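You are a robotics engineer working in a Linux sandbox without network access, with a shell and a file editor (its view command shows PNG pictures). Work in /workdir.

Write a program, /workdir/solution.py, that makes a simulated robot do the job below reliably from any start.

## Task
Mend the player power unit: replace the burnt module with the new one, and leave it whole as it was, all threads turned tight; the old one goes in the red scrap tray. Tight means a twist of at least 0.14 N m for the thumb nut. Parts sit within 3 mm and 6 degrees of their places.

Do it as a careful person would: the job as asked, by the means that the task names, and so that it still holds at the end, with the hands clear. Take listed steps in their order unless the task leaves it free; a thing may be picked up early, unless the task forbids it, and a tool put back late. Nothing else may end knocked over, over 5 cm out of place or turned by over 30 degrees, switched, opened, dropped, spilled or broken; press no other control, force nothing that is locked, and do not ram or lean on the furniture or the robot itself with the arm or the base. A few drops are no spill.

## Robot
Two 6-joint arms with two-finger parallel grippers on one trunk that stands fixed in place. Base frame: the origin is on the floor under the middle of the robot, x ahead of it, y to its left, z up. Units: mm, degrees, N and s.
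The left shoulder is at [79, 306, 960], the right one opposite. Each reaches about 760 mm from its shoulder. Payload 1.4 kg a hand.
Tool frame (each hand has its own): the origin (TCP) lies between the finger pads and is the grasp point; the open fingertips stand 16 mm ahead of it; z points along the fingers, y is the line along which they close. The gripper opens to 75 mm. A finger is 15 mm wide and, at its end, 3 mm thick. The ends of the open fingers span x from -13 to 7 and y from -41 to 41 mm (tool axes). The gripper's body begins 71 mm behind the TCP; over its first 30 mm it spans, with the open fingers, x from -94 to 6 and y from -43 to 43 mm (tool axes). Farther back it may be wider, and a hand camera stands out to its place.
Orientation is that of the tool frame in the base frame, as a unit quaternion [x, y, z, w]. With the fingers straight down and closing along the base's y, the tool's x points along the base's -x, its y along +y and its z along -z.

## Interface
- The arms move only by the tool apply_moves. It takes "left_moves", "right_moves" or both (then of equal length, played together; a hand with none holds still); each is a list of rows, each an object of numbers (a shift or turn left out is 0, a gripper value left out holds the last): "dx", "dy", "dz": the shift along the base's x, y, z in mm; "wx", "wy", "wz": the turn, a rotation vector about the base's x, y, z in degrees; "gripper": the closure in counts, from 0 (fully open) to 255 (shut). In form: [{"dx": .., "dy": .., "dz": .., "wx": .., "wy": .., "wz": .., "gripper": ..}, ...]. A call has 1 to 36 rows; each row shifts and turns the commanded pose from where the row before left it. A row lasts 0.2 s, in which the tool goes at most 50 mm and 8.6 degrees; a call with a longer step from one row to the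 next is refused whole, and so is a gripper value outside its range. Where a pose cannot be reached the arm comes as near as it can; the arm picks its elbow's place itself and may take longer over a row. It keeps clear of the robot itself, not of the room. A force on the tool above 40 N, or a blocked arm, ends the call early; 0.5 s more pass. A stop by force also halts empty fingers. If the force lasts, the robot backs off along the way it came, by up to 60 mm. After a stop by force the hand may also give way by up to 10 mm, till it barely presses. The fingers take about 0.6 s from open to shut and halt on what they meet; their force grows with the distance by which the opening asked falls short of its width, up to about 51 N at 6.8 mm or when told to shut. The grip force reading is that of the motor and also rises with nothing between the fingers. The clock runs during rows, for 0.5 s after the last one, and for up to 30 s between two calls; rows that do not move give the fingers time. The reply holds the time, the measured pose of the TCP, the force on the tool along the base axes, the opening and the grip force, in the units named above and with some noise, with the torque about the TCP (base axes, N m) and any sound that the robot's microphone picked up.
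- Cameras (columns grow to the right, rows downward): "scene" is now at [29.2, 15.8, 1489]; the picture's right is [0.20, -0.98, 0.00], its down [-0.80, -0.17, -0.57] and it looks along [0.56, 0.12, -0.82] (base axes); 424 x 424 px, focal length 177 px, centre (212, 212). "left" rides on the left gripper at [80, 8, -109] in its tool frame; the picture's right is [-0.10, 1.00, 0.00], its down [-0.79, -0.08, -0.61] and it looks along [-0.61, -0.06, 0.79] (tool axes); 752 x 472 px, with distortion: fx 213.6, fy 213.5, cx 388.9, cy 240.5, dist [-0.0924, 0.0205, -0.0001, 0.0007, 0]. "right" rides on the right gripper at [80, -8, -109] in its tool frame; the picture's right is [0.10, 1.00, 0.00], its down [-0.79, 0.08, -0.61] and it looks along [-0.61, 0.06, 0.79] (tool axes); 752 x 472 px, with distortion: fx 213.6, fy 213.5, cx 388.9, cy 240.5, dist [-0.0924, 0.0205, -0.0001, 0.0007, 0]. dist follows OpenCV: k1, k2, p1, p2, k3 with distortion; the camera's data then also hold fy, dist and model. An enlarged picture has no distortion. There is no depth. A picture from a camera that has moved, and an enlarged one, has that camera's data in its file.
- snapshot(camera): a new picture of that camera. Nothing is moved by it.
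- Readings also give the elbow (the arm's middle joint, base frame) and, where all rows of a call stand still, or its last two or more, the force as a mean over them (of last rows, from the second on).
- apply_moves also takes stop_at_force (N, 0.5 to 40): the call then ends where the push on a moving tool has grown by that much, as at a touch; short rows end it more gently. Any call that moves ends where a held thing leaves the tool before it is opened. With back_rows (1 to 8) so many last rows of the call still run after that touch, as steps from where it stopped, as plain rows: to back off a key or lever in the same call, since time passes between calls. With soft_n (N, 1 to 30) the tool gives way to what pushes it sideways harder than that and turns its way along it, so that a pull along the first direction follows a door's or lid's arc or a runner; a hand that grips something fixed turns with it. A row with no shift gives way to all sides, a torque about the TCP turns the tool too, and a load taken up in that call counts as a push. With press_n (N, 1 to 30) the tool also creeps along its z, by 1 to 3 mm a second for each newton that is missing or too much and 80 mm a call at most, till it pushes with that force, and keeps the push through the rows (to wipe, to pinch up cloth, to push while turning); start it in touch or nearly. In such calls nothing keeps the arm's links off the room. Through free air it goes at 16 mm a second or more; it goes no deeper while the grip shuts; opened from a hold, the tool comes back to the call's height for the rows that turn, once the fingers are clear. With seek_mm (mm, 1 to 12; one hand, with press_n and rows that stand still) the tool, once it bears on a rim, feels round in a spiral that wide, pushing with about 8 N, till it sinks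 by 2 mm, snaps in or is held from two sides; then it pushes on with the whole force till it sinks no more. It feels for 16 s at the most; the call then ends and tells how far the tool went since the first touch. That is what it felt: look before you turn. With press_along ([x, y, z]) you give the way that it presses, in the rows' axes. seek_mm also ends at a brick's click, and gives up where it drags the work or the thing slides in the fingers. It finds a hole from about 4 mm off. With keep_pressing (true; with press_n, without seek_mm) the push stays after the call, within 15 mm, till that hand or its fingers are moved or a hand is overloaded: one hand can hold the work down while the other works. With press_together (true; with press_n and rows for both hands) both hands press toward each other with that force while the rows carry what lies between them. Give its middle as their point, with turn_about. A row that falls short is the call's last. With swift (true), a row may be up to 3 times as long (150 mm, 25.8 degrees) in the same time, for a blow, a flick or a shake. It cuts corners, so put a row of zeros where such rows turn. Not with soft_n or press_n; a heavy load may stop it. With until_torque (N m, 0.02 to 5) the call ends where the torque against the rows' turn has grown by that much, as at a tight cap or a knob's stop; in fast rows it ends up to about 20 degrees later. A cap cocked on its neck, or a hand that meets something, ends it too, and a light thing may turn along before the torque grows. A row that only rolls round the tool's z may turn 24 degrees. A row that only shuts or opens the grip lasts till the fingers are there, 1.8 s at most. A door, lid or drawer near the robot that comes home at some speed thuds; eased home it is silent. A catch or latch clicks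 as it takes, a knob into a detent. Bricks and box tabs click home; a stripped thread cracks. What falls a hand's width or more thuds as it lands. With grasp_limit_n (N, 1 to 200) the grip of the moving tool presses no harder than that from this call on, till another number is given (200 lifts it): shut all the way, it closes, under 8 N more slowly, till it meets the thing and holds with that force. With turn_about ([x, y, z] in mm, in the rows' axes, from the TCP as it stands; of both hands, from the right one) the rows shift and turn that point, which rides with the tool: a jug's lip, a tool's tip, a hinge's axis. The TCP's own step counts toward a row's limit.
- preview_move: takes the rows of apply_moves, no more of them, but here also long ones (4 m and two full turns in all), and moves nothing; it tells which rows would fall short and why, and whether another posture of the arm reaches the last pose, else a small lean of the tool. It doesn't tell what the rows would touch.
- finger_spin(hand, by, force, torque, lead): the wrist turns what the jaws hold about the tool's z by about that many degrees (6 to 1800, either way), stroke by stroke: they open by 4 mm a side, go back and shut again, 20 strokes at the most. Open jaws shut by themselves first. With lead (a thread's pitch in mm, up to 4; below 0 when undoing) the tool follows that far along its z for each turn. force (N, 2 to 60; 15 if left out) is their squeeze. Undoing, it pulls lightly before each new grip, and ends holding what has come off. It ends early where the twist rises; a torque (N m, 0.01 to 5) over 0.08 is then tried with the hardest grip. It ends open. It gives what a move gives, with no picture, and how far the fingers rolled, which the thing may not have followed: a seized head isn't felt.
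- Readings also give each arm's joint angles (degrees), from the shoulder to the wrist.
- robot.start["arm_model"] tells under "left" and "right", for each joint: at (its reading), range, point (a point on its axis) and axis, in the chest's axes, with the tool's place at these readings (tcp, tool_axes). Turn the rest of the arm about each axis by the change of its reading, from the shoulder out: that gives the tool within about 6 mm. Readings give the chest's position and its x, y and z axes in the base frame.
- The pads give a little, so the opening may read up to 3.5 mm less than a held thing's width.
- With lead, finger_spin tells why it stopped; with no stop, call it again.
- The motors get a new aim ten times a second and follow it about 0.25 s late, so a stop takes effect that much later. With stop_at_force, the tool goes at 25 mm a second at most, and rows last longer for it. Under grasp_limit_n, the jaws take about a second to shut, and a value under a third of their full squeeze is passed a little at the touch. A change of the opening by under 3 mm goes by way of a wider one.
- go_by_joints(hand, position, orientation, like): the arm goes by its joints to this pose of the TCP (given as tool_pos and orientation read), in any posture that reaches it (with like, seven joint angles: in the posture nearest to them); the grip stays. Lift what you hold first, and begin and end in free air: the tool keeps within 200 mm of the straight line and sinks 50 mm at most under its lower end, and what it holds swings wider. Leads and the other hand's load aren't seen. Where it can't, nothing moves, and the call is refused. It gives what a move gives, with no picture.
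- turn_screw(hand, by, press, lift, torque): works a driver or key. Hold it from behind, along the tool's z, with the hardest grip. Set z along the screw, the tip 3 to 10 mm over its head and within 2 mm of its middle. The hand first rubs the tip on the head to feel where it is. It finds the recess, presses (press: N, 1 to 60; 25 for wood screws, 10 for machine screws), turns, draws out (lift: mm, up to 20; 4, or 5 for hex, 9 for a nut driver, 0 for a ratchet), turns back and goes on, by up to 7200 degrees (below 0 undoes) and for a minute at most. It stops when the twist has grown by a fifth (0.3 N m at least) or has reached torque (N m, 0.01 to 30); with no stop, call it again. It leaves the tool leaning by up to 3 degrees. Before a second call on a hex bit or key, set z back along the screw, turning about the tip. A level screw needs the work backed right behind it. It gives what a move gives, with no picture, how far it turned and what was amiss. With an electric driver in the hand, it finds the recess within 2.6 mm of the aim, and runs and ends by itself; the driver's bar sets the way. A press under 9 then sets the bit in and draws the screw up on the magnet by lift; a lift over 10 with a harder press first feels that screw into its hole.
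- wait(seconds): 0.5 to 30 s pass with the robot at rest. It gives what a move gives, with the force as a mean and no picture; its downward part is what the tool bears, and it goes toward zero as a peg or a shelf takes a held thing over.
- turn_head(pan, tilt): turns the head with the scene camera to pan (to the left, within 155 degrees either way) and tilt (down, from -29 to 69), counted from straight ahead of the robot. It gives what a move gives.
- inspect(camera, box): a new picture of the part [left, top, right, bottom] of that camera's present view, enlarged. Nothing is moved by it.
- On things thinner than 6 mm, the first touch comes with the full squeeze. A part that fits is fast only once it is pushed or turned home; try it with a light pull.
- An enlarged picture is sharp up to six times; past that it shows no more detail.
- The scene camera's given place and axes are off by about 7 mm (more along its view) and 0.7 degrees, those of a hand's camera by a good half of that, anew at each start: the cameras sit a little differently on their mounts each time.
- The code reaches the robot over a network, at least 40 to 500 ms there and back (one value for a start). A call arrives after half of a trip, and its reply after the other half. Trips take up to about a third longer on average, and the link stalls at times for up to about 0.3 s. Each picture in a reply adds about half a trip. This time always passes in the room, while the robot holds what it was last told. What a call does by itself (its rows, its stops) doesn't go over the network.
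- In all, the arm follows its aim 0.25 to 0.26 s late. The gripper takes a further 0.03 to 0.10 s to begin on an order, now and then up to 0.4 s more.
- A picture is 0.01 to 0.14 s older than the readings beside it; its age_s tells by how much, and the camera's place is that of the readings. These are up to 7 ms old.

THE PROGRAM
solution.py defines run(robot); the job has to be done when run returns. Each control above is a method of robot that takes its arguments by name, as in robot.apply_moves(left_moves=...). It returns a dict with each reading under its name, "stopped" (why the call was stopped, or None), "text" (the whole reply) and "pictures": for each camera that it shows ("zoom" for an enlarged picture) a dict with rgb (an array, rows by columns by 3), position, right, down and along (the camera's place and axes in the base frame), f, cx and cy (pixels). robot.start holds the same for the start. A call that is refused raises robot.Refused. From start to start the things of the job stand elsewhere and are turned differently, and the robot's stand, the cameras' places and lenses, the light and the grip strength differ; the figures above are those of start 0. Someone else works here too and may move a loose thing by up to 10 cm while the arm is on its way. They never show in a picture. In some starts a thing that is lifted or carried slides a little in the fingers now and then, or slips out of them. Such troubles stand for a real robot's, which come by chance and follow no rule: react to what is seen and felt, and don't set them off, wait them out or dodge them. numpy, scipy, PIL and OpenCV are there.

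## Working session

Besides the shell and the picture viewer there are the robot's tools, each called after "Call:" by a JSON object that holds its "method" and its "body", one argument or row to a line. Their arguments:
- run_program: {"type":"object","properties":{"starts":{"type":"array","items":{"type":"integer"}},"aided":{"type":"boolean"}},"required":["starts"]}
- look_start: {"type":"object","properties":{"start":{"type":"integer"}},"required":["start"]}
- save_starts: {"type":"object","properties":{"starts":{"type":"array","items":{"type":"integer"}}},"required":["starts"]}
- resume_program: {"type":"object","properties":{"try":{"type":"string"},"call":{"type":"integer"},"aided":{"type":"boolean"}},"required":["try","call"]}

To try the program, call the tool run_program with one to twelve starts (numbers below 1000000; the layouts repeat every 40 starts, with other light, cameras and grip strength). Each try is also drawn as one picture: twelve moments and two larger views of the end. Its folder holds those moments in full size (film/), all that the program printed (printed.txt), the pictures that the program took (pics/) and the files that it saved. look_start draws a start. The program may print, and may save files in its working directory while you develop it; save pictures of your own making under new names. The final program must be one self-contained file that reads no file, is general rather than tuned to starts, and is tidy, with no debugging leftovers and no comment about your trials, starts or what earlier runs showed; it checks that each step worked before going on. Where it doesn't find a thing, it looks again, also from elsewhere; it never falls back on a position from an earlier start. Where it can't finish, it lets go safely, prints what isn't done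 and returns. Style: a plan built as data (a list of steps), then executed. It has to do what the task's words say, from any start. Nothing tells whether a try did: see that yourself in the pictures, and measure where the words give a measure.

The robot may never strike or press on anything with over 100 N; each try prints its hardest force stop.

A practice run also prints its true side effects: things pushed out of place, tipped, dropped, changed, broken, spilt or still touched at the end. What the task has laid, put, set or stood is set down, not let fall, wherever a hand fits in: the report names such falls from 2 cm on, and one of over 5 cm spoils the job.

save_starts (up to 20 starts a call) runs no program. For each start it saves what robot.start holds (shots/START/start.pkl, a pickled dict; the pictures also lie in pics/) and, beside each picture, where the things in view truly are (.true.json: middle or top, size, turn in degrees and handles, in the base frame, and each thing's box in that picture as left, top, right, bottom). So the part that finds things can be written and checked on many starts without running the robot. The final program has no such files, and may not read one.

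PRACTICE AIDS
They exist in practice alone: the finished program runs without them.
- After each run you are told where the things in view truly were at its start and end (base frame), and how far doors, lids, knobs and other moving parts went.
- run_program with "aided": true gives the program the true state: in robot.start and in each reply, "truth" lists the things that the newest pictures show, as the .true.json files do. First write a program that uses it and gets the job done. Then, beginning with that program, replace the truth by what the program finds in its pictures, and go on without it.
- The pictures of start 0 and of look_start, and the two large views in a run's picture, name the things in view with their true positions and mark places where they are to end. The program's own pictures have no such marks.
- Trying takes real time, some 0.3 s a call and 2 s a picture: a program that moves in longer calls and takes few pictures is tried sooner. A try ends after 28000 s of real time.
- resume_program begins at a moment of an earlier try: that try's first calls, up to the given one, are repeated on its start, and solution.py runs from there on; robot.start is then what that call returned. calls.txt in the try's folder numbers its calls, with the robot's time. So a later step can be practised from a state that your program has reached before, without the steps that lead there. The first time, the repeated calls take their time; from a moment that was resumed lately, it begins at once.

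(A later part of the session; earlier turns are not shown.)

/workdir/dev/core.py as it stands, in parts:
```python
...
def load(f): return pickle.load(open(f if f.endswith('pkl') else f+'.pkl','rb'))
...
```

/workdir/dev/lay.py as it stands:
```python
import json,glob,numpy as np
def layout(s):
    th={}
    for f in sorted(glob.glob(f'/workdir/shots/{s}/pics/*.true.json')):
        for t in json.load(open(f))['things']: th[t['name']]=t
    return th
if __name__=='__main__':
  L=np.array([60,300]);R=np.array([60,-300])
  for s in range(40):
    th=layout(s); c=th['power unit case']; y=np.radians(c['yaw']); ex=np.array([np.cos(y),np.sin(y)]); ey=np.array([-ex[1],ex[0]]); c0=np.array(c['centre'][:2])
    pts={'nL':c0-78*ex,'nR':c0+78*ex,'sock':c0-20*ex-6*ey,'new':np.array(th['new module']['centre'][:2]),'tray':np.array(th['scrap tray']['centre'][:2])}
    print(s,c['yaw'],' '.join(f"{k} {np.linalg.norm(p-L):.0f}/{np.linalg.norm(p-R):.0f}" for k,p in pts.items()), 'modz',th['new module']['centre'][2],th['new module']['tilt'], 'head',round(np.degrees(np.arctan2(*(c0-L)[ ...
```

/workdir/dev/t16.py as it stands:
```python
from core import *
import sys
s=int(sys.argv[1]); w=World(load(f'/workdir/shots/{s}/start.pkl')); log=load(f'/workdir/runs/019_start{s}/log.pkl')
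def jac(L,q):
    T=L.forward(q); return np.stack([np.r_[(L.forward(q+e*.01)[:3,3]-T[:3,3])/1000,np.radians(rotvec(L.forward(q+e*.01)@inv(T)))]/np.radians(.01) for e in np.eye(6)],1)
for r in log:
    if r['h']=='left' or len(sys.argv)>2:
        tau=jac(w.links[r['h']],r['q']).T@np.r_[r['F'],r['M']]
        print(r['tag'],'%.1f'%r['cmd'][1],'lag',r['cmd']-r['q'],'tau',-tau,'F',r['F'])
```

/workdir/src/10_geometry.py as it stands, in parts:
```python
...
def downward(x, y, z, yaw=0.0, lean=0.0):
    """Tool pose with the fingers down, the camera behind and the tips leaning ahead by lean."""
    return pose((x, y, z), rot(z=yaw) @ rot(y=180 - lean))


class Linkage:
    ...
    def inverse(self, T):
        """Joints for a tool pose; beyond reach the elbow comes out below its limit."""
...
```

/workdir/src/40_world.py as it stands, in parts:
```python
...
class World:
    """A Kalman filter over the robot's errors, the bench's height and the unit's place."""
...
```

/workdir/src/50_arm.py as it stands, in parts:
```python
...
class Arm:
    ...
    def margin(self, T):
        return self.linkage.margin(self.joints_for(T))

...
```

Call:
{"method": "run_program", "body": {
  "starts": [1,2,11,31]
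}}

```text
start 1: the program ran to its end; ended at 60 s after 69 calls; force stops 0; side effects: none; picture: runs/020_start1/film.png
truly, at the start (base frame, mm): power unit case middle [401.0, 130.0, 780.0], turned -71.0 degrees; heat sink middle [389.0, 147.0, 781.0], turned -71.0 degrees; vented cover middle [401.0, 130.0, 793.0], turned -71.0 degrees; new module middle [479.0, -115.0, 757.0], turned -117.0 degrees; thumb nut middle [376.0, 204.0, 809.0], turned -71.0 degrees; thumb nut middle [426.0, 56.0, 809.0], turned -71.0 degrees; red scrap tray top [369.0, -72.0, 754.0], turned -71.0 degrees; scrap tray middle [369.0, -72.0, 760.0], turned -71.0 degrees; parts pad middle [465.0, -55.0, 754.0], turned -90.0 degrees; power unit leaflet middle [373.0, -362.0, 883.0], turned -92.0 degrees; soldering iron middle [618.0, -155.0, 789.0], turned 0.0 degrees; player front panel middle [672.0, 172.0, 789.0], turned -5.0 degrees; solder reel middle [586.0, -228.0, 761.0], turned 0.0 degrees; large cross screwdriver middle [624.0, 126.0, 795.0], turned -178.0 degrees; iron stand middle [629.0, -155.0, 779.0], turned -90.0 degrees
truly, at the end (base frame, mm): power unit case middle [401.0, 130.0, 780.0], turned -71.0 degrees; vented cover middle [401.0, 130.0, 793.0], turned -71.0 degrees; new module middle [479.0, -115.0, 757.0], turned -117.0 degrees; thumb nut middle [376.0, 204.0, 809.0], turned -71.0 degrees; thumb nut middle [426.0, 56.0, 809.0], turned -71.0 degrees; red scrap tray top [369.0, -72.0, 754.0], turned -71.0 degrees; scrap tray middle [369.0, -72.0, 760.0], turned -71.0 degrees; desoldering pump middle [670.0, 578.0, 759.0], turned -34.0 degrees; power unit leaflet middle [373.0, -362.0, 883.0], turned -92.0 degrees; parts pad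 middle [465.0, -55.0, 754.0], turned -90.0 degrees; steel rule middle [711.0, 278.0, 751.0], turned -172.0 degrees; red test probe middle [746.0, 354.0, 755.0], turned -155.0 degrees; black test probe middle [752.0, 335.0, 755.0], turned -155.0 degrees; red test lead middle [766.0, 345.0, 763.0]; power supply board middle [790.0, 460.0, 761.0], turned -14.0 degrees; soldering iron middle [618.0, -155.0, 789.0], turned 0.0 degrees

start 2: the program ran to its end; ended at 76 s after 69 calls; force stops 0; side effects: none; picture: runs/020_start2/film.png
truly, at the start (base frame, mm): power unit case middle [440.0, -10.0, 780.0], turned -77.0 degrees; vented cover middle [440.0, -9.0, 793.0], turned -77.0 degrees; new module middle [483.0, -153.0, 757.0], turned -136.0 degrees; thumb nut middle [422.0, 66.0, 809.0], turned -77.0 degrees; thumb nut middle [458.0, -85.0, 809.0], turned -77.0 degrees; red scrap tray top [390.0, -225.0, 754.0], turned -90.0 degrees; scrap tray middle [390.0, -225.0, 760.0], turned -90.0 degrees; parts pad middle [515.0, -205.0, 754.0], turned -90.0 degrees; power unit leaflet middle [406.0, -509.0, 883.0], turned -90.0 degrees
truly, at the end (base frame, mm): power unit case middle [440.0, -10.0, 780.0], turned -77.0 degrees; vented cover middle [440.0, -9.0, 793.0], turned -77.0 degrees; new module middle [483.0, -153.0, 757.0], turned -136.0 degrees; thumb nut middle [422.0, 66.0, 809.0], turned -77.0 degrees; thumb nut middle [458.0, -85.0, 809.0], turned -77.0 degrees; red scrap tray top [390.0, -225.0, 754.0], turned -90.0 degrees; scrap tray middle [390.0, -225.0, 760.0], turned -90.0 degrees; desoldering pump middle [720.0, 428.0, 759.0], turned -34.0 degrees; parts pad middle [515.0, -205.0, 754.0], turned -90.0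 degrees; blue thread tape middle [805.0, 479.0, 756.0], turned -90.0 degrees; narrow ribbon cable middle [796.0, 557.0, 756.0], turned to 2.0 degrees (shut -12.0, open 80.0); main circuit board middle [758.0, 646.0, 786.0], turned -92.0 degrees; wide ribbon cable middle [840.0, 534.0, 764.0], turned to -0.0 degrees (shut -12.0, open 80.0); power unit leaflet middle [406.0, -509.0, 883.0], turned -90.0 degrees; power supply board middle [840.0, 310.0, 761.0], turned -14.0 degrees; soldering iron middle [667.0, -305.0, 789.0], turned 0.0 degrees
truly, parts that move: narrow ribbon cable turns from -12 (shut) to 80 (open) degrees: 2 at the start, 2 to 2 on the way, 2 at the end; wide ribbon cable turns from -12 (shut) to 80 (open) degrees: -0 at the start, -0 to -0 on the way, -0 at the end

start 11: the program ran to its end; ended at 81 s after 69 calls; force stops 0; side effects: none; picture: runs/020_start11/film.png
truly, at the start (base frame, mm): power unit case middle [454.0, -6.0, 780.0], turned -88.0 degrees; heat sink middle [447.0, 14.0, 781.0], turned -88.0 degrees; vented cover middle [454.0, -6.0, 793.0], turned -88.0 degrees; new module middle [464.0, -190.0, 757.0], turned -71.0 degrees; thumb nut middle [450.0, 72.0, 809.0], turned -88.0 degrees; thumb nut middle [457.0, -84.0, 809.0], turned -88.0 degrees; red scrap tray top [390.0, -175.0, 754.0], turned -90.0 degrees; scrap tray middle [390.0, -175.0, 760.0], turned -90.0 degrees; parts pad middle [515.0, -155.0, 754.0], turned -90.0 degrees; power unit leaflet middle [432.0, -463.0, 883.0], turned -87.0 degrees; soldering iron middle [667.0, -255.0, 789.0], turned 0.0 degrees; solder reel middle [636.0, -328.0, 761.0], turned 0.0 degrees
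truly, at the end (base frame, mm): power unit case middle [454.0, -6.0, 780.0], turned -88.0 degrees; heat sink middle [447.0, 14.0, 781.0], turned -88.0 degrees; vented cover middle [454.0, -6.0, 793.0], turned -88.0 degrees; new module middle [464.0, -190.0, 757.0], turned -71.0 degrees; thumb nut middle [450.0, 72.0, 809.0], turned -88.0 degrees; thumb nut middle [457.0, -84.0, 809.0], turned -88.0 degrees; red scrap tray top [390.0, -175.0, 754.0], turned -90.0 degrees; scrap tray middle [390.0, -175.0, 760.0], turned -90.0 degrees; desoldering pump middle [720.0, 478.0, 759.0], turned -34.0 degrees; parts pad middle [515.0, -155.0, 754.0], turned -90.0 degrees; blue thread tape middle [805.0, 529.0, 756.0], turned -90.0 degrees; power unit leaflet middle [432.0, -463.0, 883.0], turned -87.0 degrees; power supply board middle [840.0, 360.0, 761.0], turned -14.0 degrees; steel rule middle [761.0, 178.0, 751.0], turned -172.0 degrees; soldering iron middle [667.0, -255.0, 789.0], turned 0.0 degrees; main circuit board middle [758.0, 696.0, 786.0], turned -92.0 degrees
truly, parts that move: tweezers leg turns from 0 (shut) to 4 (open) degrees: -0 at the start, -0 to -0 on the way, -0 at the end; narrow ribbon cable turns from -12 (shut) to 80 (open) degrees: 2 at the start, 2 to 2 on the way, 2 at the end

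start 31: the program ran to its end; ended at 66 s after 69 calls; force stops 0; side effects: none; picture: runs/020_start31/film.png
truly, at the start (base frame, mm): power unit case middle [372.0, 48.0, 780.0], turned -61.0 degrees; heat sink middle [357.0, 63.0, 781.0], turned -61.0 degrees; vented cover middle [372.0, 48.0, 793.0], turned -61.0 degrees; new module middle [479.0, -88.0, 757.0], turned -95.0 degrees; thumb nut middle [334.0, 117.0, 809.0], turned -61.0 degrees; thumb nut middle [410.0, -20.0, 809.0], turned -61.0 degrees; red scrap tray top [340.0, -175.0, 754.0], turned -90.0 degrees; scrap tray middle [340.0, -175.0, 760.0], turned -90.0 degrees; parts pad middle [465.0, -155.0, 754.0], turned -90.0 degrees; power unit leaflet middle [360.0, -460.0, 883.0], turned -88.0 degrees; soldering iron middle [617.0, -255.0, 789.0], turned 0.0 degrees; solder reel middle [586.0, -328.0, 761.0], turned 0.0 degrees; iron stand middle [629.0, -255.0, 779.0], turned -90.0 degrees; player front panel middle [672.0, 72.0, 789.0], turned -5.0 degrees; large cross screwdriver middle [624.0, 26.0, 795.0], turned -178.0 degrees
truly, at the end (base frame, mm): power unit case middle [372.0, 48.0, 780.0], turned -61.0 degrees; heat sink middle [357.0, 63.0, 781.0], turned -61.0 degrees; vented cover middle [372.0, 48.0, 793.0], turned -61.0 degrees; new module middle [479.0, -88.0, 757.0], turned -95.0 degrees; thumb nut middle [334.0, 117.0, 809.0], turned -61.0 degrees; thumb nut middle [410.0, -20.0, 809.0], turned -61.0 degrees; red scrap tray top [340.0, -175.0, 754.0], turned -90.0 degrees; desoldering pump middle [670.0, 478.0, 759.0], turned -34.0 degrees; scrap tray middle [340.0, -175.0, 760.0], turned -90.0 degrees; parts pad middle [465.0, -155.0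, 754.0], turned -90.0 degrees; blue thread tape middle [755.0, 529.0, 756.0], turned -90.0 degrees; narrow ribbon cable middle [746.0, 607.0, 756.0], turned to 2.0 degrees (shut -12.0, open 80.0); power supply board middle [790.0, 360.0, 761.0], turned -14.0 degrees; power unit leaflet middle [360.0, -460.0, 883.0], turned -88.0 degrees; red test probe middle [746.0, 254.0, 755.0], turned -155.0 degrees; soldering iron middle [617.0, -255.0, 789.0], turned 0.0 degrees
truly, parts that move: tweezers leg turns from 0 (shut) to 4 (open) degrees: -0 at the start, -0 to -0 on the way, -0 at the end; narrow ribbon cable turns from -12 (shut) to 80 (open) degrees: 2 at the start, 2 to 2 on the way, 2 at the end
```

```bash
cd /workdir/dev; sed -i 's/019_start/020_start/' t16.py; python3 t16.py 1 | cut -c1-175
```

```text
far 51.6 lag [ 0.12  0.86 -1.2   0.23  0.03  0.33] tau [-0.16 -0.05 -0.54 -0.58  0.01  0.05] F [-2.3 -0.5  0.5]
free 53.6 lag [ 0.32  0.89 -1.44  0.81  0.29  0.67] tau [ 0.29 -0.08 -0.29 -0.28 -0.1   0.06] F [-0.9 -1.1  0.1]
free 49.6 lag [ 0.06 -0.39  0.02 -0.22 -0.07 -0.1 ] tau [-0.   -0.73 -0.73 -0.32 -0.05  0.01] F [-1.6 -0.5 -1.4]
free 49.9 lag [ 0.23  0.16 -0.51  0.29  0.13  0.35] tau [ 0.3   0.41  0.65  0.49 -0.14  0.03] F [ 2.  -0.1  0.4]
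free 50.2 lag [ 0.21  0.37 -0.68  0.54  0.25  0.14] tau [ 0.11  0.08  0.24  0.24 -0.06  0.02] F [ 0.9  0.  -0.1]
free 50.5 lag [ 0.17  0.51 -0.35  0.13  0.41  0.26] tau [ 0.04 -0.28 -0.37 -0.21 -0.01  0.04] F [-1.  -0.5 -0.5]
free 50.8 lag [ 0.14  0.46 -0.44  0.36  0.23  0.4 ] tau [-0.07 -0.13 -0.25 -0.19  0.03 -0.  ] F [-0.8 -0.1 -0.1]
free 51.1 lag [ 0.13  0.19  0.06 -0.08  0.22  0.31] tau [ 0.04 -0.52 -0.75 -0.47 -0.03  0.05] F [-2.2 -0.9 -0.8]
free 51.4 lag [ 0.21  0.51 -0.44  0.36  0.36  0.09] tau [ 0.35 -0.44 -0.7  -0.5  -0.15  0.07] F [-1.8 -1.5 -0.5]
free 51.7 lag [ 0.34  0.9  -0.9   0.86  0.69  0.49] tau [-0.03  0.73  0.49  0.07  0.07 -0.05] F [0.4 0.3 1.6]
free 52.0 lag [ 0.21  0.78 -0.68  0.62  0.57  0.51] tau [ 0.12  0.32  0.09 -0.13 -0.05  0.04] F [-0.2 -0.4  0.9]
free 52.3 lag [ 0.22  0.49 -0.28  0.2   0.38  0.32] tau [ 0.19 -0.21 -0.19 -0.07 -0.09  0.05] F [-0.2 -0.6 -0.4]
free 52.6 lag [ 0.1   1.02 -0.99  0.81  0.25  0.35] tau [ 0.25  0.19  0.25  0.15 -0.07  0.02] F [ 0.9 -0.3  0.3]
free 52.1 lag [-0.1   0.36 -0.31  0.03 -0.03 -0.1 ] tau [ 0.27 -0.    0.02  0.01 -0.08  0.  ] F [ 0.3 -0.5  0. ]
free 51.6 lag [-0.08 -0.1  -0.08 -0.2  -0.14 -0.44] tau [ 0.62  0.15  0.47  0.43 -0.23  0.06] F [ 2.2 -0.8 -0.1]
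free 51.1 lag [-0.23 -0.24 -0.03 -0.16 -0.35 -0.26] tau [-0.31  0.22  0.68  0.61  0.16 -0.08] F [ 2.3  1.6 -0.1]
free 50.6 lag [-0.14 -0.49  0.32 -0.6  -0.25 -0.1 ] tau [ 0.15 -0.02  0.07  0.08 -0.08  0.01] F [ 0.5 -0.2 -0.1]
free 53.6 lag [ 0.14  1.12 -1.22  0.71  0.33  0.39] tau [ 0.47 -0.69 -0.92 -0.58 -0.09  0.04] F [-2.2 -1.9 -1. ]
free 52.6 lag [-0.24 -0.12  0.15 -0.48 -0.13 -0.02] tau [ 0.1  -0.25 -0.48 -0.37  0.01 -0.01] F [-1.5 -0.7 -0.2]
free 51.6 lag [-0.21 -0.21 -0.3  -0.18 -0.43 -0.11] tau [-0.18 -0.   -0.23 -0.27  0.08 -0.02] F [-1.1  0.1  0.3]
press 54.6 lag [-0.15  0.89 -0.29 -0.2  -0.33 -0.17] tau [ 0.04 -0.42 -0.67 -0.49  0.    0.01] F [-1.8 -0.7 -0.2]
press 55.3 lag [-0.12  0.9  -0.43 -0.07 -0.33 -0.13] tau [ 0.32 -0.14  0.1   0.19 -0.15 -0.01] F [ 0.9 -0.4 -0.6]
press 56.0 lag [-0.08  0.61 -0.09 -0.23 -0.3  -0.09] tau [ 0.18  0.06 -0.16 -0.22 -0.1   0.  ] F [-0.6 -0.6  0.5]
press 56.7 lag [-0.12  0.77 -0.3  -0.18 -0.3  -0.13] tau [-0.4   0.07 -0.21 -0.27  0.14 -0.  ] F [-1.2  0.5  0.6]
press 57.5 lag [-0.05  0.61  0.06 -0.28 -0.33 -0.07] tau [-0.2  -0.04 -0.14 -0.12  0.06 -0.03] F [-0.6  0.3  0.1]
press 58.3 lag [-0.19  0.82 -0.14 -0.39 -0.3  -0.09] tau [ 0.06  1.14  0.3  -0.36 -0.01  0.  ] F [-0.8 -0.4  3.2]
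press 59.1 lag [-0.13  1.65  0.19 -1.56 -0.3  -0.14] tau [-0.66  1.42  0.32 -0.51  0.32 -0.05] F [-1.7  1.   4.1]
press 60.0 lag [-0.12  2.53  0.4  -2.65 -0.3  -0.13] tau [-0.34  2.82  0.96 -0.66  0.18 -0.06] F [-1.5  0.4  7.5]
press 60.9 lag [-0.11  3.27  0.85 -3.94 -0.28 -0.13] tau [-0.23  3.71  1.03 -1.12  0.16 -0.04] F [-2.7 -0.3 10.3]
press 61.9 lag [-0.2   3.97  1.37 -5.42 -0.33 -0.1 ] tau [-0.17  4.43  1.23 -1.34  0.16  0.02] F [-3.2 -0.7 12.3]
press 62.9 lag [-0.16  4.98  1.34 -6.4  -0.33 -0.06] tau [-0.17  6.24  2.31 -1.31  0.17  0.  ] F [-2.1 -0.3 16.3]
side 65.2 lag [-0.43  5.13  0.52 -7.36 -0.31 -0.22] tau [-0.46  5.86  1.38 -2.13  0.22  0.03] F [-5.1 -0.7 16.7]
side 67.7 lag [-0.57  4.87  0.51 -9.08  0.26 -0.47] tau [-0.35  4.89  0.83 -2.23  0.2   0.01] F [-5.4 -1.  14.5]
side 62.9 lag [-0.12  4.5   2.23 -7.14  0.21  0.2 ] tau [ 0.4   8.24  3.5  -1.25 -0.02  0.07] F [-0.5 -1.2 20.6]
side 59.7 lag [ 0.26  4.79  2.33 -4.69 -0.21  0.59] tau [ 0.62  7.38  3.16 -1.01 -0.12  0.05] F [-0.7 -1.7 18.7]
side 62.9 lag [-0.07  5.33  0.64 -5.8  -0.27  0.14] tau [-0.22  6.26  1.73 -1.88  0.2   0.01] F [-4.5 -1.  17.4]
side 63.8 lag [ 0.67  4.88  1.33 -7.15 -0.95  0.99] tau [ 0.65  5.31  1.08 -2.08 -0.24  0.14] F [-4.5 -3.2 15.5]
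side 64.8 lag [ 1.24  4.93  0.92 -7.61 -2.75  1.76] tau [ 0.89  5.53  1.29 -2.02 -0.37  0.16] F [-3.8 -3.5 15.8]
side 62.9 lag [-0.44  4.45  2.33 -7.29 -1.17  0.1 ] tau [-0.34  7.25  2.91 -1.27  0.16  0.03] F [-1.6  0.2 18.4]
side 61.6 lag [-1.32  4.58  2.35 -6.13  2.17 -1.01] tau [-1.22  7.22  2.9  -1.21  0.66 -0.18] F [-2.5  2.2 18.4]
side 62.9 lag [ 0.39  4.87  1.46 -6.47  1.44  0.37] tau [-0.37  6.64  1.72 -2.15  0.32 -0.01] F [-5.2 -0.9 18.7]
up 61.9 lag [ 0.16  4.    1.31 -5.36  0.83  0.25] tau [-0.26  5.55  1.74 -1.5   0.27 -0.03] F [-3.1 -0.4 15.1]
up 60.5 lag [ 0.16  2.63  1.16 -3.84  0.83  0.25] tau [ 0.29  4.25  2.24 -0.18  0.02  0.  ] F [ 1.4 -0.2  9.8]
up 59.1 lag [ 0.15  1.42  0.66 -2.02  0.81  0.25] tau [ 0.1   2.41  1.41  0.05  0.03 -0.  ] F [1.3 0.2 5.3]
up 57.9 lag [ 0.15  0.16  0.23 -0.33  0.81  0.25] tau [ 0.22  0.6   0.5   0.18 -0.05  0.02] F [ 1.  -0.2  1. ]
up 56.7 lag [ 0.15 -0.43 -0.15  0.26  0.66  0.25] tau [ 0.12 -0.41 -0.03  0.22 -0.01  0.03] F [ 0.7 -0.1 -1.3]
up 55.6 lag [ 0.17 -0.39 -0.48  0.31  0.6   0.16] tau [ 0.29  0.04  0.02 -0.   -0.06  0.01] F [ 0.2 -0.6  0.1]
up 54.6 lag [ 0.08 -0.39 -0.17 -0.01  0.6   0.07] tau [ 0.09 -0.22 -0.62 -0.53 -0.05  0.07] F [-2.  -1.   0.3]
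```

```bash
cd /workdir/dev; for s in 2 11 31; do python3 t16.py $s | cut -c1-175 | sed -n '1,20p;26,31p' | awk '{print}' | sed 's/  */ /g'; echo; done | cut -c1-140
```

```text
far 51.5 lag [-0.07 -0.01 0.42 -0.52 0.03 -0.09] tau [-0.29 -0.65 -1.02 -0.72 0.07 0.03] F [-3.3 -0.5 -0.8]
free 53.5 lag [ 0.08 -0.13 0.51 -0.21 0.09 0.19] tau [-0.22 0.11 -0.37 -0.51 0.11 0.01] F [-2. -0.2 0.8]
free 49.5 lag [-0.16 -0.88 1.12 -0.66 -0.46 -0.2 ] tau [-0.34 0.36 0.69 0.54 0.15 -0.07] F [2. 1.5 0.3]
free 49.8 lag [ 0.02 -0.45 0.43 -0.19 -0.08 0.14] tau [ 0.21 0.1 0.23 0.18 -0.07 0.02] F [ 1. -0.2 0.1]
free 50.1 lag [ 0.17 -0.21 0.42 -0.24 0.18 0.56] tau [-0.07 -0.02 -0.14 -0.15 -0.01 0.03] F [-0.6 -0.1 0.1]
free 50.4 lag [0.21 0.13 0.15 0.23 0.37 0.41] tau [ 0.41 -0.23 -0.25 -0.13 -0.16 0.06] F [-0.3 -1.1 -0.4]
free 50.7 lag [ 0.16 0.26 -0.13 0.14 0.25 0.18] tau [ 0.49 -0.45 -1.04 -0.9 -0.23 0.11] F [-3.1 -2.3 -0.1]
free 51.0 lag [ 0.15 0.52 -0.39 0.37 0.15 0.34] tau [ 0.24 -0.17 -0.71 -0.69 -0.1 0.03] F [-2.5 -1.4 0.3]
free 51.3 lag [ 0.2 0.48 -0.6 0.52 0.25 0.65] tau [-0.37 0.07 -0.33 -0.42 0.16 -0.03] F [-1.8 0.3 0.6]
free 51.6 lag [ 0.17 0.43 -0.54 0.4 0.24 0.32] tau [ 0.33 -0.41 -0.89 -0.73 -0.15 0.03] F [-2.8 -1.7 -0.2]
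free 51.9 lag [ 0.13 0.09 0.14 -0.21 0.15 0.54] tau [ 0.34 -0.48 -0.74 -0.51 -0.11 0.1 ] F [-1.9 -1.6 -0.6]
free 52.2 lag [ 0.1 0.32 -0.14 0.15 0.05 0.2 ] tau [-0.01 -0.17 -0.11 -0. 0.04 -0. ] F [-0.1 0. -0.4]
free 52.5 lag [ 0.15 0.31 -0.26 0.09 0.3 0.62] tau [-0.18 -0.23 -0.46 -0.36 0.07 0.01] F [-1.7 -0.2 -0.2]
free 52.0 lag [-0.13 -0.11 0.17 -0.36 -0.17 -0.02] tau [-0.08 -0.18 -0.37 -0.3 0.02 -0.02] F [-1.3 -0.2 -0.1]
free 51.5 lag [-0.19 -0.41 0.45 -0.37 -0.39 -0.09] tau [-0.15 0.02 0.52 0.59 0.07 -0.04] F [ 2.1 1.1 -0.6]
free 51.0 lag [-0.05 -0.13 -0.36 0.09 -0.24 -0.2 ] tau [ 0.06 -0.04 -0.44 -0.47 -0.03 -0. ] F [-1.8 -0.7 0.4]
free 50.5 lag [-0.12 -0.14 -0.27 0.2 -0.37 -0.19] tau [-0.18 -0.3 0.04 0.23 0.03 0.02] F [ 0.8 0.6 -0.9]
free 53.5 lag [ 0.22 1.03 -1.06 0.72 0.18 0.58] tau [-0.38 -0.19 -0.31 -0.2 0.15 -0.01] F [-1.4 0.4 -0.3]
free 52.5 lag [-0.3 0.06 -0.25 0.31 -0.15 -0.41] tau [-0.05 0.01 0.09 0.1 -0. 0. ] F [ 0.3 0.2 -0.1]
free 51.5 lag [-0.3 -0.46 0.18 -0.18 -0.48 -0.32] tau [-0.45 0.29 0.33 0.14 0.14 -0.05] F [0.6 1.3 0.6]
press 58.2 lag [-0.22 0.89 -0.08 -0.34 -0.47 -0.23] tau [-0.49 1.01 0.48 -0.08 0.19 -0. ] F [-0.3 1. 2.4]
press 59.1 lag [-0.17 1.61 0.28 -1.4 -0.47 -0.18] tau [-0.3 1.96 1.02 -0.07 0.16 -0.08] F [0.2 0.9 4.5]
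press 60.0 lag [-0.31 2.46 0.47 -2.45 -0.47 -0.21] tau [ 0.06 2.58 0.58 -0.87 -0. -0.02] F [-2.5 -0.9 7.3]
press 60.9 lag [-0.24 3.22 0.82 -3.67 -0.44 -0.25] tau [ 0.08 3.56 0.95 -1.04 -0.03 0.01] F [-2.8 -1.1 9.8]
press 61.9 lag [-0.23 4.07 0.85 -4.53 -0.33 -0.13] tau [-0.26 5.6 2.51 -0.62 0.18 -0.04] F [-0.5 0.5 13.6]
press 62.8 lag [-0.27 4.86 1.15 -5.73 -0.3 -0.17] tau [-0.13 5.71 2. -1.21 0.1 0.02] F [-2.6 -0.6 14.9]

far 51.5 lag [ 0.97 1.06 -1.66 0.62 0.11 0.61] tau [ 0.04 -0.17 -0.58 -0.55 -0.03 0.03] F [-2.1 -0.8 0.2]
free 53.5 lag [ 0.67 1.08 -1.56 0.97 0.22 0.8 ] tau [ 0.07 -0.22 0.28 0.47 -0.01 0.02] F [ 1.8 0.4 -1. ]
free 49.5 lag [ 0.01 -0.02 -0.72 0.29 -0.56 -0.02] tau [ 0.18 -0.36 -0.39 -0.21 -0.04 -0.01] F [-0.8 -0.6 -0.6]
free 49.8 lag [ 0.13 0.15 -0.39 0.02 -0.08 0.25] tau [-0.07 -0.36 -0.5 -0.33 0.01 0.01] F [-1.4 -0.3 -0.5]
free 50.1 lag [ 0.3 0.39 -0.43 0.25 0.14 0.23] tau [ 0.08 0.28 0.18 0.03 -0.01 0.04] F [ 0.2 -0.2 0.6]
free 50.4 lag [ 0.3 0.41 -0.49 0.19 0.1 0.28] tau [-0.24 -0.5 -0.94 -0.71 0.08 -0.03] F [-3.2 -0.4 -0.5]
free 50.7 lag [ 0.03 0.09 0.09 -0.01 0.26 -0.17] tau [ 0.38 0.39 1.04 0.91 -0.11 0. ] F [3.9 0.4 0. ]
free 51.0 lag [ 0.09 0.3 -0.21 0.08 0.22 0.05] tau [ 0. -0.13 -0.6 -0.6 0. 0.07] F [-2.3 -0.9 0.3]
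free 51.3 lag [ 0.05 0.58 -0.61 0.66 0.19 0.16] tau [ 0.18 0.02 -0.08 -0.09 -0.06 -0. ] F [-0.3 -0.5 0.1]
free 51.6 lag [ 0.21 0.33 -0.3 0.37 0.21 0.13] tau [ 0.01 0.33 0.46 0.32 0.04 -0.02] F [1.2 0.4 0.4]
free 51.9 lag [ 0.33 0.09 -0.02 0. 0.37 0.4 ] tau [ 0.53 0.24 -0.08 -0.25 -0.19 0.07] F [-0.5 -1.5 0.8]
free 52.2 lag [ 0.26 0.39 -0.4 0.39 0.27 0.12] tau [-0.31 0.1 0.15 0.11 0.14 -0.02] F [0.2 0.8 0.1]
free 52.5 lag [ 0.24 0.42 -0.56 0.39 0.28 0.26] tau [ 0.05 -0.75 -0.96 -0.59 -0.07 0.02] F [-2.5 -1. -1.1]
free 52.0 lag [ 0.07 -0.01 -0.08 -0.07 -0.09 -0.05] tau [-0.23 -0.12 -0.44 -0.43 0.1 -0.03] F [-1.8 0. 0.2]
free 51.5 lag [-0.31 -0.33 -0.22 -0.14 -0.43 -0.33] tau [ 0.18 -0.13 -0.53 -0.53 -0.1 0.05] F [-1.8 -1.1 0.3]
free 51.0 lag [-0.2 -0.3 0.02 -0.17 -0.47 -0.47] tau [-0.33 0.25 0.29 0.16 0.15 -0.05] F [0.5 1. 0.4]
free 50.5 lag [-0.23 -0.42 0.27 -0.44 -0.52 -0.41] tau [-0.16 0.37 0.55 0.36 0.06 -0.04] F [1.5 0.9 0.5]
free 53.5 lag [ 0. 0.92 -0.99 0.61 0.11 0.12] tau [ 0.15 -0.28 -0.42 -0.31 -0.06 0.04] F [-1.1 -0.8 -0.3]
free 52.5 lag [-0.52 -0.11 0.28 -0.36 -0.42 -0.52] tau [-0.13 0.41 0.43 0.22 0.03 -0.04] F [0.9 0.7 0.7]
free 51.5 lag [-0.41 -0.32 -0.13 -0.04 -0.59 -0.43] tau [ 0.07 -0.06 0.5 0.62 -0.07 0.01] F [ 2.4 0.6 -0.8]
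press 58.2 lag [-0.25 0.62 0.07 -0.46 -0.53 -0.38] tau [-0.03 0.6 0.36 0.02 0. -0.02] F [0.3 0.2 1.3]
press 59.1 lag [-0.2 1.48 0.26 -1.37 -0.44 -0.33] tau [ 0.16 2.87 1.58 -0. -0.06 -0.01] F [1. 0. 6.4]
press 60.0 lag [-0.25 2.24 0.57 -2.44 -0.44 -0.37] tau [-0.04 3.84 1.97 -0.15 0.08 -0.01] F [0.6 0.3 8.8]
press 60.9 lag [-0.19 3.03 0.82 -3.57 -0.3 -0.32] tau [-0.5 4.94 2.35 -0.39 0.23 -0.03] F [-0.2 1.1 11.7]
press 61.9 lag [-0.13 3.96 0.88 -4.55 -0.3 -0.26] tau [-0.23 5.46 2.51 -0.52 0.14 0. ] F [-0.3 0.4 13.1]
press 62.8 lag [-0.16 4.81 1.01 -5.65 -0.28 -0.29] tau [ 0.26 5.73 2.08 -1.13 -0.02 0.07] F [-2.1 -1.4 14.8]

far 51.6 lag [ 0.18 0.24 -0.34 0.04 0.25 0.28] tau [-0.45 0. 0.47 0.55 0.19 -0.03] F [ 1.7 1.6 -0.6]
free 53.6 lag [ 0.1 0.1 -0.19 0.24 -0.02 0.21] tau [ 0.09 -0.06 -0.05 -0.02 -0.06 0.04] F [ 0. -0.3 -0.1]
free 49.6 lag [-0.25 -0.7 0.92 -0.61 -0.34 -0.17] tau [-0.02 0.56 1. 0.77 0.04 -0.06] F [3. 1.1 0.5]
free 49.9 lag [ 0.04 -0.36 0.39 -0.25 -0.08 0.16] tau [ 0.16 0.31 0.27 0.11 -0.01 0.01] F [ 0.6 -0.2 0.6]
free 50.2 lag [ 0.11 -0.08 0.09 -0.05 0.07 0.39] tau [-0.15 -0. -0.01 -0.01 0.04 -0. ] F [-0.1 0.3 0. ]
free 50.5 lag [ 0.16 0.02 0.05 -0.05 0.23 0.27] tau [ 0.17 0.17 -0.54 -0.72 -0.08 0.1 ] F [-2.6 -1.4 1.1]
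free 50.8 lag [ 0.11 0.23 -0.15 0.26 -0. 0.14] tau [ 0.19 -0.35 0.16 0.4 -0.09 0.04] F [ 1.6 0. -1.2]
free 51.1 lag [ 0.16 0.31 -0.35 0.14 0.47 0.34] tau [-0.14 -0.18 -0.06 0.06 0.08 0.01] F [ 0. 0.3 -0.5]
free 51.4 lag [ 0.14 0.56 -0.79 0.66 0.36 0.13] tau [-0.01 0.35 0.24 0.03 0.03 0.01] F [0.3 0.1 0.8]
free 51.7 lag [ 0.16 0.11 0.25 -0.05 0.35 0.3 ] tau [ 0.01 0.31 0.65 0.53 -0.03 -0. ] F [2.2 0.7 0.2]
free 52.0 lag [ 0.1 0.09 0.3 -0.1 0.32 0.06] tau [ 0.09 0.29 0.47 0.32 -0.02 0.01] F [1.6 0.3 0.4]
free 52.3 lag [ 0.05 -0.21 0.57 -0.34 0.24 0.15] tau [-0.08 -0.03 -0.26 -0.27 0.01 0.05] F [-1.1 -0.3 0.2]
free 52.6 lag [0.05 0. 0.44 0. 0.11 0.3 ] tau [-0.07 -0.06 -0.23 -0.22 0.03 0.02] F [-0.9 -0.2 0.1]
free 52.1 lag [-0.12 -0.42 0.28 -0.19 -0.28 -0.24] tau [ 0.14 -0.69 -0.89 -0.55 -0.06 0.01] F [-2.3 -1.1 -1. ]
free 51.6 lag [-0.21 -0.57 0.25 0.02 -0.28 -0. ] tau [ 0.34 -0.22 -0.07 0.05 -0.1 0.01] F [ 0.5 -0.6 -0.5]
free 51.1 lag [-0.18 -0.66 0.38 -0.4 -0.41 -0.33] tau [ 0.42 0.1 0.35 0.32 -0.16 0.04] F [ 1.6 -0.5 -0.1]
free 50.6 lag [-0.29 -0.37 0.12 0.02 -0.48 -0.25] tau [ 0.24 0. 0.59 0.67 -0.08 0.02] F [ 2.7 0.3 -0.7]
free 53.6 lag [ 0.07 0.67 -0.61 0.66 0.3 0.2 ] tau [ 0.35 0.06 0.33 0.33 -0.18 0.03] F [ 1.6 -0.3 -0.2]
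free 52.6 lag [-0.25 -0.43 0.39 -0.61 0.04 -0.14] tau [ 0.02 -0.34 -0.57 -0.43 -0.05 0.04] F [-1.7 -0.7 -0.3]
free 51.6 lag [-0.35 -0.48 -0.1 -0.1 -0.42 -0.37] tau [-0.25 -0.41 -0.67 -0.49 0.12 -0.03] F [-2.2 -0.1 -0.4]
press 58.3 lag [-0.23 0.69 0.07 -0.4 -0.44 -0.13] tau [ 0.17 1.26 0.68 -0.04 -0.09 0.01] F [ 0.6 -0.2 2.9]
press 59.1 lag [-0.17 1.5 0.33 -1.47 -0.44 -0.19] tau [-0.01 1.91 0.73 -0.39 0.06 -0.01] F [-0.4 -0.1 5. ]
press 60.0 lag [-0.19 2.4 0.49 -2.52 -0.44 -0.2 ] tau [ 0.04 2.9 0.86 -0.83 0.02 0.03] F [-1.7 -0.7 8. ]
press 60.9 lag [-0.18 3.19 0.8 -3.71 -0.3 -0.08] tau [ 0.32 4.07 1.32 -1.05 -0.05 0.07] F [-1.7 -1.4 11. ]
press 61.9 lag [-0.17 3.78 1.43 -5.17 -0.36 -0.07] tau [ 0.13 4.56 1.34 -1.3 0.04 0.06] F [-2.7 -1.3 12.5]
press 62.9 lag [-0.18 4.49 1.88 -6.56 -0.31 -0.08] tau [ 0.2 6.36 2.21 -1.46 0.02 0.04] F [-2.4 -1.3 16.8]
```

```bash
cd /workdir; ls runs/017_start27 runs/016_start27 | head -40; cat runs/017_start27/solution.py 2>/dev/null; cat runs/017_start27/printed.txt | cut -c1-220; tail -3 runs/013_start27/calls.txt | cut -c1-200
```

```text
runs/016_start27:
a.pkl
a.png
b.pkl
b.png
c.pkl
c.png
calls.txt
d.pkl
d.png
e.pkl
e.png
f.pkl
f.png
film
film.png
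fl.pkl
fl.png
fr.pkl
fr.png
g.pkl
g.png
pics
printed.txt
s1.pkl
s1.png
s2.pkl
s2.png
solution.py

runs/017_start27:
a.pkl
a.png
c.pkl
c.png
calls.txt
d.pkl
d.png
f.pkl
f.png
import sys; sys.path.insert(0,'/workdir/dev')
from ex import *
def run(robot):
    e=Ex(robot,27); w,L,R=e.w,e.L,e.R
    w.state[World.UNIT]=450.8,294.3,-69.3; w.spread[30:34,30:34]=np.diag([2,2,1,1])**2
    x,P=load('/workdir/dev/s013.pkl'); w.state[:6]=x[:6]*[-1,1,1,1,-1,-1]; w.state[12:15]=(3.1,.2,3.9)
    L.sweep(e.at((0,-5,105),90),opening=40); e.fingers(L,'fl'); e.fix(L,'a'); 
    L.sweep(downward(300,430,900,10))
    P=apply(w.unit(),(31,8,28.4)); hd=np.degrees(np.arctan2(P[1]+300,P[0]-60))
    H=lambda dz: downward(*(apply(w.unit(),(31,8,28.4+dz))),hd,62)@flat(0,0,-16,-90)
    R.sweep(shifted(H(140),-60,-80)); R.sweep(shifted(H(70),-20,-30),opening=40); e.fingers(R,'fr'); e.fix(R,'c')
    R.line(H(30),opening=1); e.fix(R,'d'); R.line(H(6)); R.settle(H(6),1); brief(R)
    R.play([{'dx':0}]*10,press_n=15,press_along=[0,0,-1],keep_pressing=True); brief(R,'press')
    G=lambda dz: e.at((-20,-6,43.5+dz),0,25)@flat(0,0,-12)
    L.sweep(G(60),opening=24); brief(L); L.line(G(20)); e.fix(L,'f'); brief(L)
    L.line(G(0),10); L.settle(G(0)); e.fix(L,'g'); L.settle(G(0)); brief(L); brief(R); e.scene('s2',P,150)
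    e.store('/workdir/dev/s017.pkl')
    L.grip(5); brief(L)
    for i in range(12):
        rel(L,(0,0,3),n=2); brief(L); print('      R',R.reading('contact_force'),R.reading('tool_pos'))
    e.shot(L,'h',L.tool()[:3,3]-(0,0,20),40); tell(e.r.truth,'case','sink')
fl fingers 0.90 [ 2.89 -1.1   5.67  0.03  0.03  0.12]
a score 0.82 636 innov [-3.79 -2.07  1.21] [-0.18 -0.02  0.25]
fr fingers 0.97 [-0.64  1.52 -1.98 -0.16  0.14  0.22]
c score 0.55 413 innov [-7.37 -5.96  8.83] [ 1.6  -0.54  1.41]
d score 0.62 405 innov [ 3.94  0.91 -1.94] [-0.26 -0.21 -0.3 ]
 t 278.3 r U [39.15 -4.41 40.02] [ -23.    77.2 -128.6] F [0.3, 0.1, 0.4] M [0.03, -0.03, 0.02] op 0.2 44.1  
press t 280.8 r U [27.06 10.43 36.65] [ -25.5   84.7 -124.3] F [-1.6, -2.9, 2.7] M [0.05, 0.0, 0.07] op 0.2 44.9  
 t 283.0 l U [-27.07  -9.41 116.86] [ -0.7 -24.4   0.1] F [-1.5, -0.7, -0.1] M [0.02, 0.0, 0.0] op 23.9 0.2  
f score 0.86 316 innov [ 2.55 -4.81  1.33] [-0.11 -0.07 -0.65]
 t 283.9 l U [-22.48  -7.75  77.86] [  0.2 -25.1  -0.9] F [-0.4, 0.6, 0.1] M [0.03, 0.02, 0.02] op 23.9 0.1  
g score 0.77 274 innov [ 1.64 -0.95 -0.07] [-0.03 -0.04 -0.19]
 t 294.8 l U [-26.05  -5.1   54.52] [  0.1 -25.    0.2] F [0.4, -1.9, 3.3] M [0.01, -0.03, 0.0] op 23.6 0.0  
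 t 294.8 r U [25.8  14.5  34.88] [ -25.8   87.4 -123.1] F [-1.8, -3.6, 5.1] M [0.06, -0.01, 0.1] op 0.2 44.2  
stored after 37 calls
 t 296.1 l U [-26.85  -5.97  55.09] [ -0.2 -24.8   0.5] F [0.4, -0.5, 1.9] M [-0.14, -0.01, -0.11] op 10.2 43.7  
 t 297.1 l U [-26.81  -5.87  55.19] [ -0.2 -24.8   0.5] F [2.4, -0.9, 0.8] M [-0.14, -0.04, -0.09] op 10.2 43.3  
      R [-1.  -0.2  4.2] [480.  272.1 777. ]
 t 298.2 l U [-26.81  -5.87  55.29] [ -0.2 -24.8   0.5] F [0.7, -0.8, -0.5] M [-0.16, -0.02, -0.09] op 10.2 43.5  
      R [-0.2 -1.2  4. ] [479.9 272.2 777. ]
 t 299.1 l U [-26.8   -6.1   55.38] [ -0.2 -24.8   0.5] F [1.3, -1.3, -1.3] M [-0.13, -0.03, -0.07] op 10.2 43.6  
      R [-0.5 -0.2  4.1] [479.9 272.2 777. ]
 t 300.1 l U [-26.91  -6.38  55.46] [ -0.3 -24.8   0.5] F [1.3, -1.3, -3.2] M [-0.13, -0.03, -0.05] op 10.2 43.2  
      R [ 0.1 -0.5  4.9] [479.9 272.3 777. ]
 t 301.0 l U [-27.1   -6.3   58.03] [ -0.2 -24.7   0.5] F [1.0, -1.1, -0.6] M [-0.03, -0.02, -0.04] op 10.2 43.5  ['heard: pop']
      R [ 0.7 -0.4  3.9] [479.9 272.3 777. ]
 t 302.0 l U [-27.72  -7.01  61.75] [ -0.4 -24.5   0.5] F [0.9, -1.3, -0.1] M [-0.09, -0.05, -0.04] op 10.2 42.9  
      R [-0.3 -0.4  4.9] [479.9 272.3 776.9]
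 t 302.9 l U [-30.87 -10.15  64.35] [ -1.2 -23.5   0.8] F [-0.4, 0.2, -0.3] M [0.02, -0.03, 0.01] op 10.2 42.8  
      R [-1.6 -0.4  4.3] [479.9 272.4 776.9]
 t 303.9 l U [-33.09 -11.86  65.39] [ -1.5 -23.2   1.1] F [0.8, 0.4, 0.0] M [-0.02, -0.01, -0.03] op 10.2 42.9  
      R [-0.5 -0.9  4.9] [479.9 272.4 776.9]
 t 304.8 l U [-33.95 -11.83  69.73] [ -1.4 -22.9   1. ] F [0.7, 0.1, -0.3] M [-0.03, -0.02, 0.03] op 10.2 43.1  
      R [-0.8 -1.1  4.9] [479.9 272.4 776.9]
 t 305.8 l U [-33.61 -11.53  72.19] [ -1.3 -23.    0.9] F [0.9, 0.5, -1.3] M [0.03, 0.01, -0.02] op 10.2 43.2  
      R [-1.1 -1.4  4.1] [479.9 272.4 776.9]
 t 306.7 l U [-34.05 -11.56  74.55] [ -1.4 -22.9   1. ] F [0.7, -0.9, 0.4] M [-0.01, 0.02, -0.01] op 10.1 42.7  
      R [-0.1 -1.8  4.7] [479.9 272.4 776.9]
 t 307.8 l U [-34.16 -11.29  77.5 ] [ -1.4 -22.9   1. ] F [-0.6, 0.2, -0.3] M [-0.01, -0.02, -0.04] op 10.1 42.8  
      R [-1.  -1.5  4.5] [480.  272.5 776.8]
    power unit case [454.0, 298.0, 780.0] -69.0 0 [750.0, 811.0] 
    heat sink [441.0, 315.0, 781.0] -69.0 0 [775.0, 788.0] 
    heat sink clamp [432.0, 321.0, 811.0] -68.0 2 [801.0, 822.0] 
168 260.4 s apply_moves
169 260.4 s inspect
170 260.5 s inspect
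```

```bash
cd /workdir/dev; cat > t17.py <<'EOF'
from core import *
w=World(load('/workdir/shots/27/start.pkl')); L=w.links['left']
print(L.base,L.offset,L.upper,L.fore,L.bend,L.wrist,L.hand,L.low,L.high)
for lean in (0,10,20,30,45,60,70,80):
    row=[]
    for z in (760,790,820,850,880,910,950):
        rs=[r for r in range(150,800,5) if L.margin(L.inverse(downward(60+r,300,z,0,lean)))>3]
        row.append((rs[0],rs[-1]) if rs else None)
    print(lean,row)
EOF
python3 t17.py
```

```text
[ 60.1 299.9 960.1] 20.05517355514356 263.98020759140263 252.23215496839416 -13.750467566790917 73.94485687996675 [ 44.05   0.   166.28] [-173.  -88.    2.  -88.  -88. -118.] [148. 118. 175.  88.  88. 118.]
0 [(150, 475), (150, 470), (150, 465), (150, 455), (150, 450), (150, 435), (150, 405)]
10 [(150, 515), (150, 510), (150, 505), (150, 500), (150, 490), (150, 480), (150, 460)]
20 [(155, 560), (150, 555), (150, 550), (150, 540), (150, 535), (150, 520), (150, 505)]
30 [(200, 600), (180, 595), (150, 590), (150, 585), (150, 580), (150, 565), (150, 550)]
45 [(260, 655), (255, 655), (240, 655), (200, 650), (150, 640), (150, 635), (150, 620)]
60 [(325, 705), (305, 705), (305, 705), (295, 700), (270, 700), (185, 695), (165, 680)]
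70 [(425, 725), (395, 725), (345, 730), (330, 730), (320, 725), (300, 725), (205, 715)]
80 [(515, 735), (495, 740), (470, 745), (430, 745), (360, 745), (345, 745), (315, 740)]
```

```bash
cd /workdir/dev; cat > t18.py <<'EOF'
from lay import *
allrel={}
for s in range(40):
    th=layout(s); p=np.array(th['parts pad']['centre'][:2]) if 'parts pad' in th else None
    c=th['power unit case']; t=th['scrap tray']; m=th['new module']
    print(s,'pad',p,'unit',c['centre'][:2],'rel',c['centre'][:2]-p,c['yaw'],'tray',t['centre'][:2]-p,t['yaw'],'mod',m['centre'][:2]-p,m['yaw'])
    for k,v in th.items():
        if 'centre' in v: allrel.setdefault(k,[]).append(list(v['centre'][:2]-p)+list(v['size'])+[v.get('yaw',0) or 0])
for k,v in allrel.items():
    v=np.array(v); print(k,len(v),v[:,:2].min(0),v[:,:2].max(0),v[0,2:])
EOF
python3 t18.py | sed 's/\.0//g; s/\. / /g; s/\.\]/]/g; s/  */ /g'
```

```text
0 pad [ 615 -105] unit [528, 250] rel [-87 355] -125 tray [-108 147] 117 mod [-107 -39] 54
1 pad [465 -55] unit [401, 130] rel [-64 185] -71 tray [-96 -17] -71 mod [ 14 -60] -117
2 pad [ 515 -205] unit [440, -10] rel [-75 195] -77 tray [-125 -20] -90 mod [-32 52] -136
3 pad [ 615 -105] unit [471, 64] rel [-144 169] -81 tray [-125 -20] -90 mod [-25 153] -103
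4 pad [ 565 -105] unit [479, 111] rel [-86 216] -123 tray [-98 -23] -66 mod [ 7 -63] 180
5 pad [465 -55] unit [395, 135] rel [-70 190] -99 tray [-100 9] -121 mod [ 31 -35] 46
6 pad [ 565 -105] unit [486, 116] rel [-79 221] -107 tray [-125 -20] -90 mod [-21 -56] -145
7 pad [ 615 -105] unit [486, 68] rel [-129 173] -108 tray [-125 -20] -90 mod [-15 225] 178
8 pad [565 -55] unit [476, 143] rel [-89 198] -102 tray [-125 -20] -90 mod [ 17 127] -93
9 pad [ 565 -205] unit [492, 25] rel [-73 230] -120 tray [-125 -20] -90 mod [ 10 -65] -110
10 pad [ 515 -105] unit [415, 98] rel [-100 203] -73 tray [-112 22] 150 mod [-8 62] -23
11 pad [ 515 -155] unit [454, -6] rel [-61 149] -88 tray [-125 -20] -90 mod [-51 -35] -71
12 pad [ 565 -205] unit [473, 96] rel [-92 301] -131 tray [-125 -20] -90 mod [-123 84] -123
13 pad [615 -55] unit [537, 145] rel [-78 200] -116 tray [-125 -20] -90 mod [-46 -51] 78
14 pad [465 -55] unit [389, 142] rel [-76 197] -69 tray [-125 -20] -90 mod [-112 62] -32
15 pad [528 -51] unit [485, 339] rel [-43 390] -112 tray [-85 160] 149 mod [-31 -2] -28
16 pad [ 615 -155] unit [518, 32] rel [-97 187] -113 tray [-91 -3] -1 mod [-8 50] 46
17 pad [ 565 -155] unit [437, 72] rel [-128 227] -113 tray [-125 -20] -90 mod [-121 76] 46
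18 pad [565 -55] unit [461, 189] rel [-104 244] -52 tray [-97 24] -167 mod [-89 108] -172
19 pad [615 -55] unit [552, 275] rel [-63 330] -108 tray [-125 -20] -90 mod [-122 121] 108
20 pad [ 565 -155] unit [488, 102] rel [-77 257] -71 tray [-97 31] 95 mod [-127 -65] 113
21 pad [565 -55] unit [487, 196] rel [-78 251] -58 tray [-113 29] -23 mod [ -6 112] 159
22 pad [ 565 -155] unit [476, 56] rel [-89 211] -44 tray [-125 -20] -90 mod [-52 67] 160
23 pad [565 -55] unit [474, 182] rel [-91 237] -39 tray [-125 -20] -90 mod [-29 -65] 75
24 pad [ 565 -105] unit [458, 148] rel [-107 253] -90 tray [-125 -20] -90 mod [-122 117] -66
25 pad [ 514 -204] unit [414, 43] rel [-100 247] -83 tray [-100 11] 51 mod [ 28 -39] -130
26 pad [ 565 -155] unit [476, 95] rel [-89 250] -58 tray [-119 47] 15 mod [-1 89] 102
27 pad [515 -55] unit [451, 294] rel [-64 349] -70 tray [-118 20] 7 mod [-51 196] 73
28 pad [ 515 -105] unit [429, 250] rel [-86 355] -68 tray [-116 14] 25 mod [-10 135] -93
29 pad [ 515 -104] unit [436, 122] rel [-79 226] -78 tray [-86 40] -92 mod [ 18 -45] 16
30 pad [ 565 -205] unit [495, 26] rel [-70 231] -98 tray [-125 -20] -90 mod [-170 65] -173
31 pad [ 465 -155] unit [372, 48] rel [-93 203] -61 tray [-125 -20] -90 mod [14 67] -95
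32 pad [512 -87] unit [416, 130] rel [-96 217] -98 tray [-136 26] -115 mod [-30 -23] -131
33 pad [ 613 -133] unit [530, 52] rel [-83 185] -75 tray [-123 -42] -90 mod [11 10] 164
34 pad [665 -55] unit [521, 98] rel [-144 153] -88 tray [-125 -20] -90 mod [-14 62] 101
35 pad [515 -55] unit [427, 232] rel [-88 287] -73 tray [-122 96] 122 mod [-132 -64] -68Traceback (most recent call last):
  File "/workdir/dev/t18.py", line 6, in <module>
    print(s,'pad',p,'unit',c['centre'][:2],'rel',c['centre'][:2]-p,c['yaw'],'tray',t['centre'][:2]-p,t['yaw'],'mod',m['centre'][:2]-p,m['yaw'])
                                                 ~~~~~~~~~~~~~~~^~
TypeError: unsupported operand type(s) for -: 'list' and 'NoneType'
```

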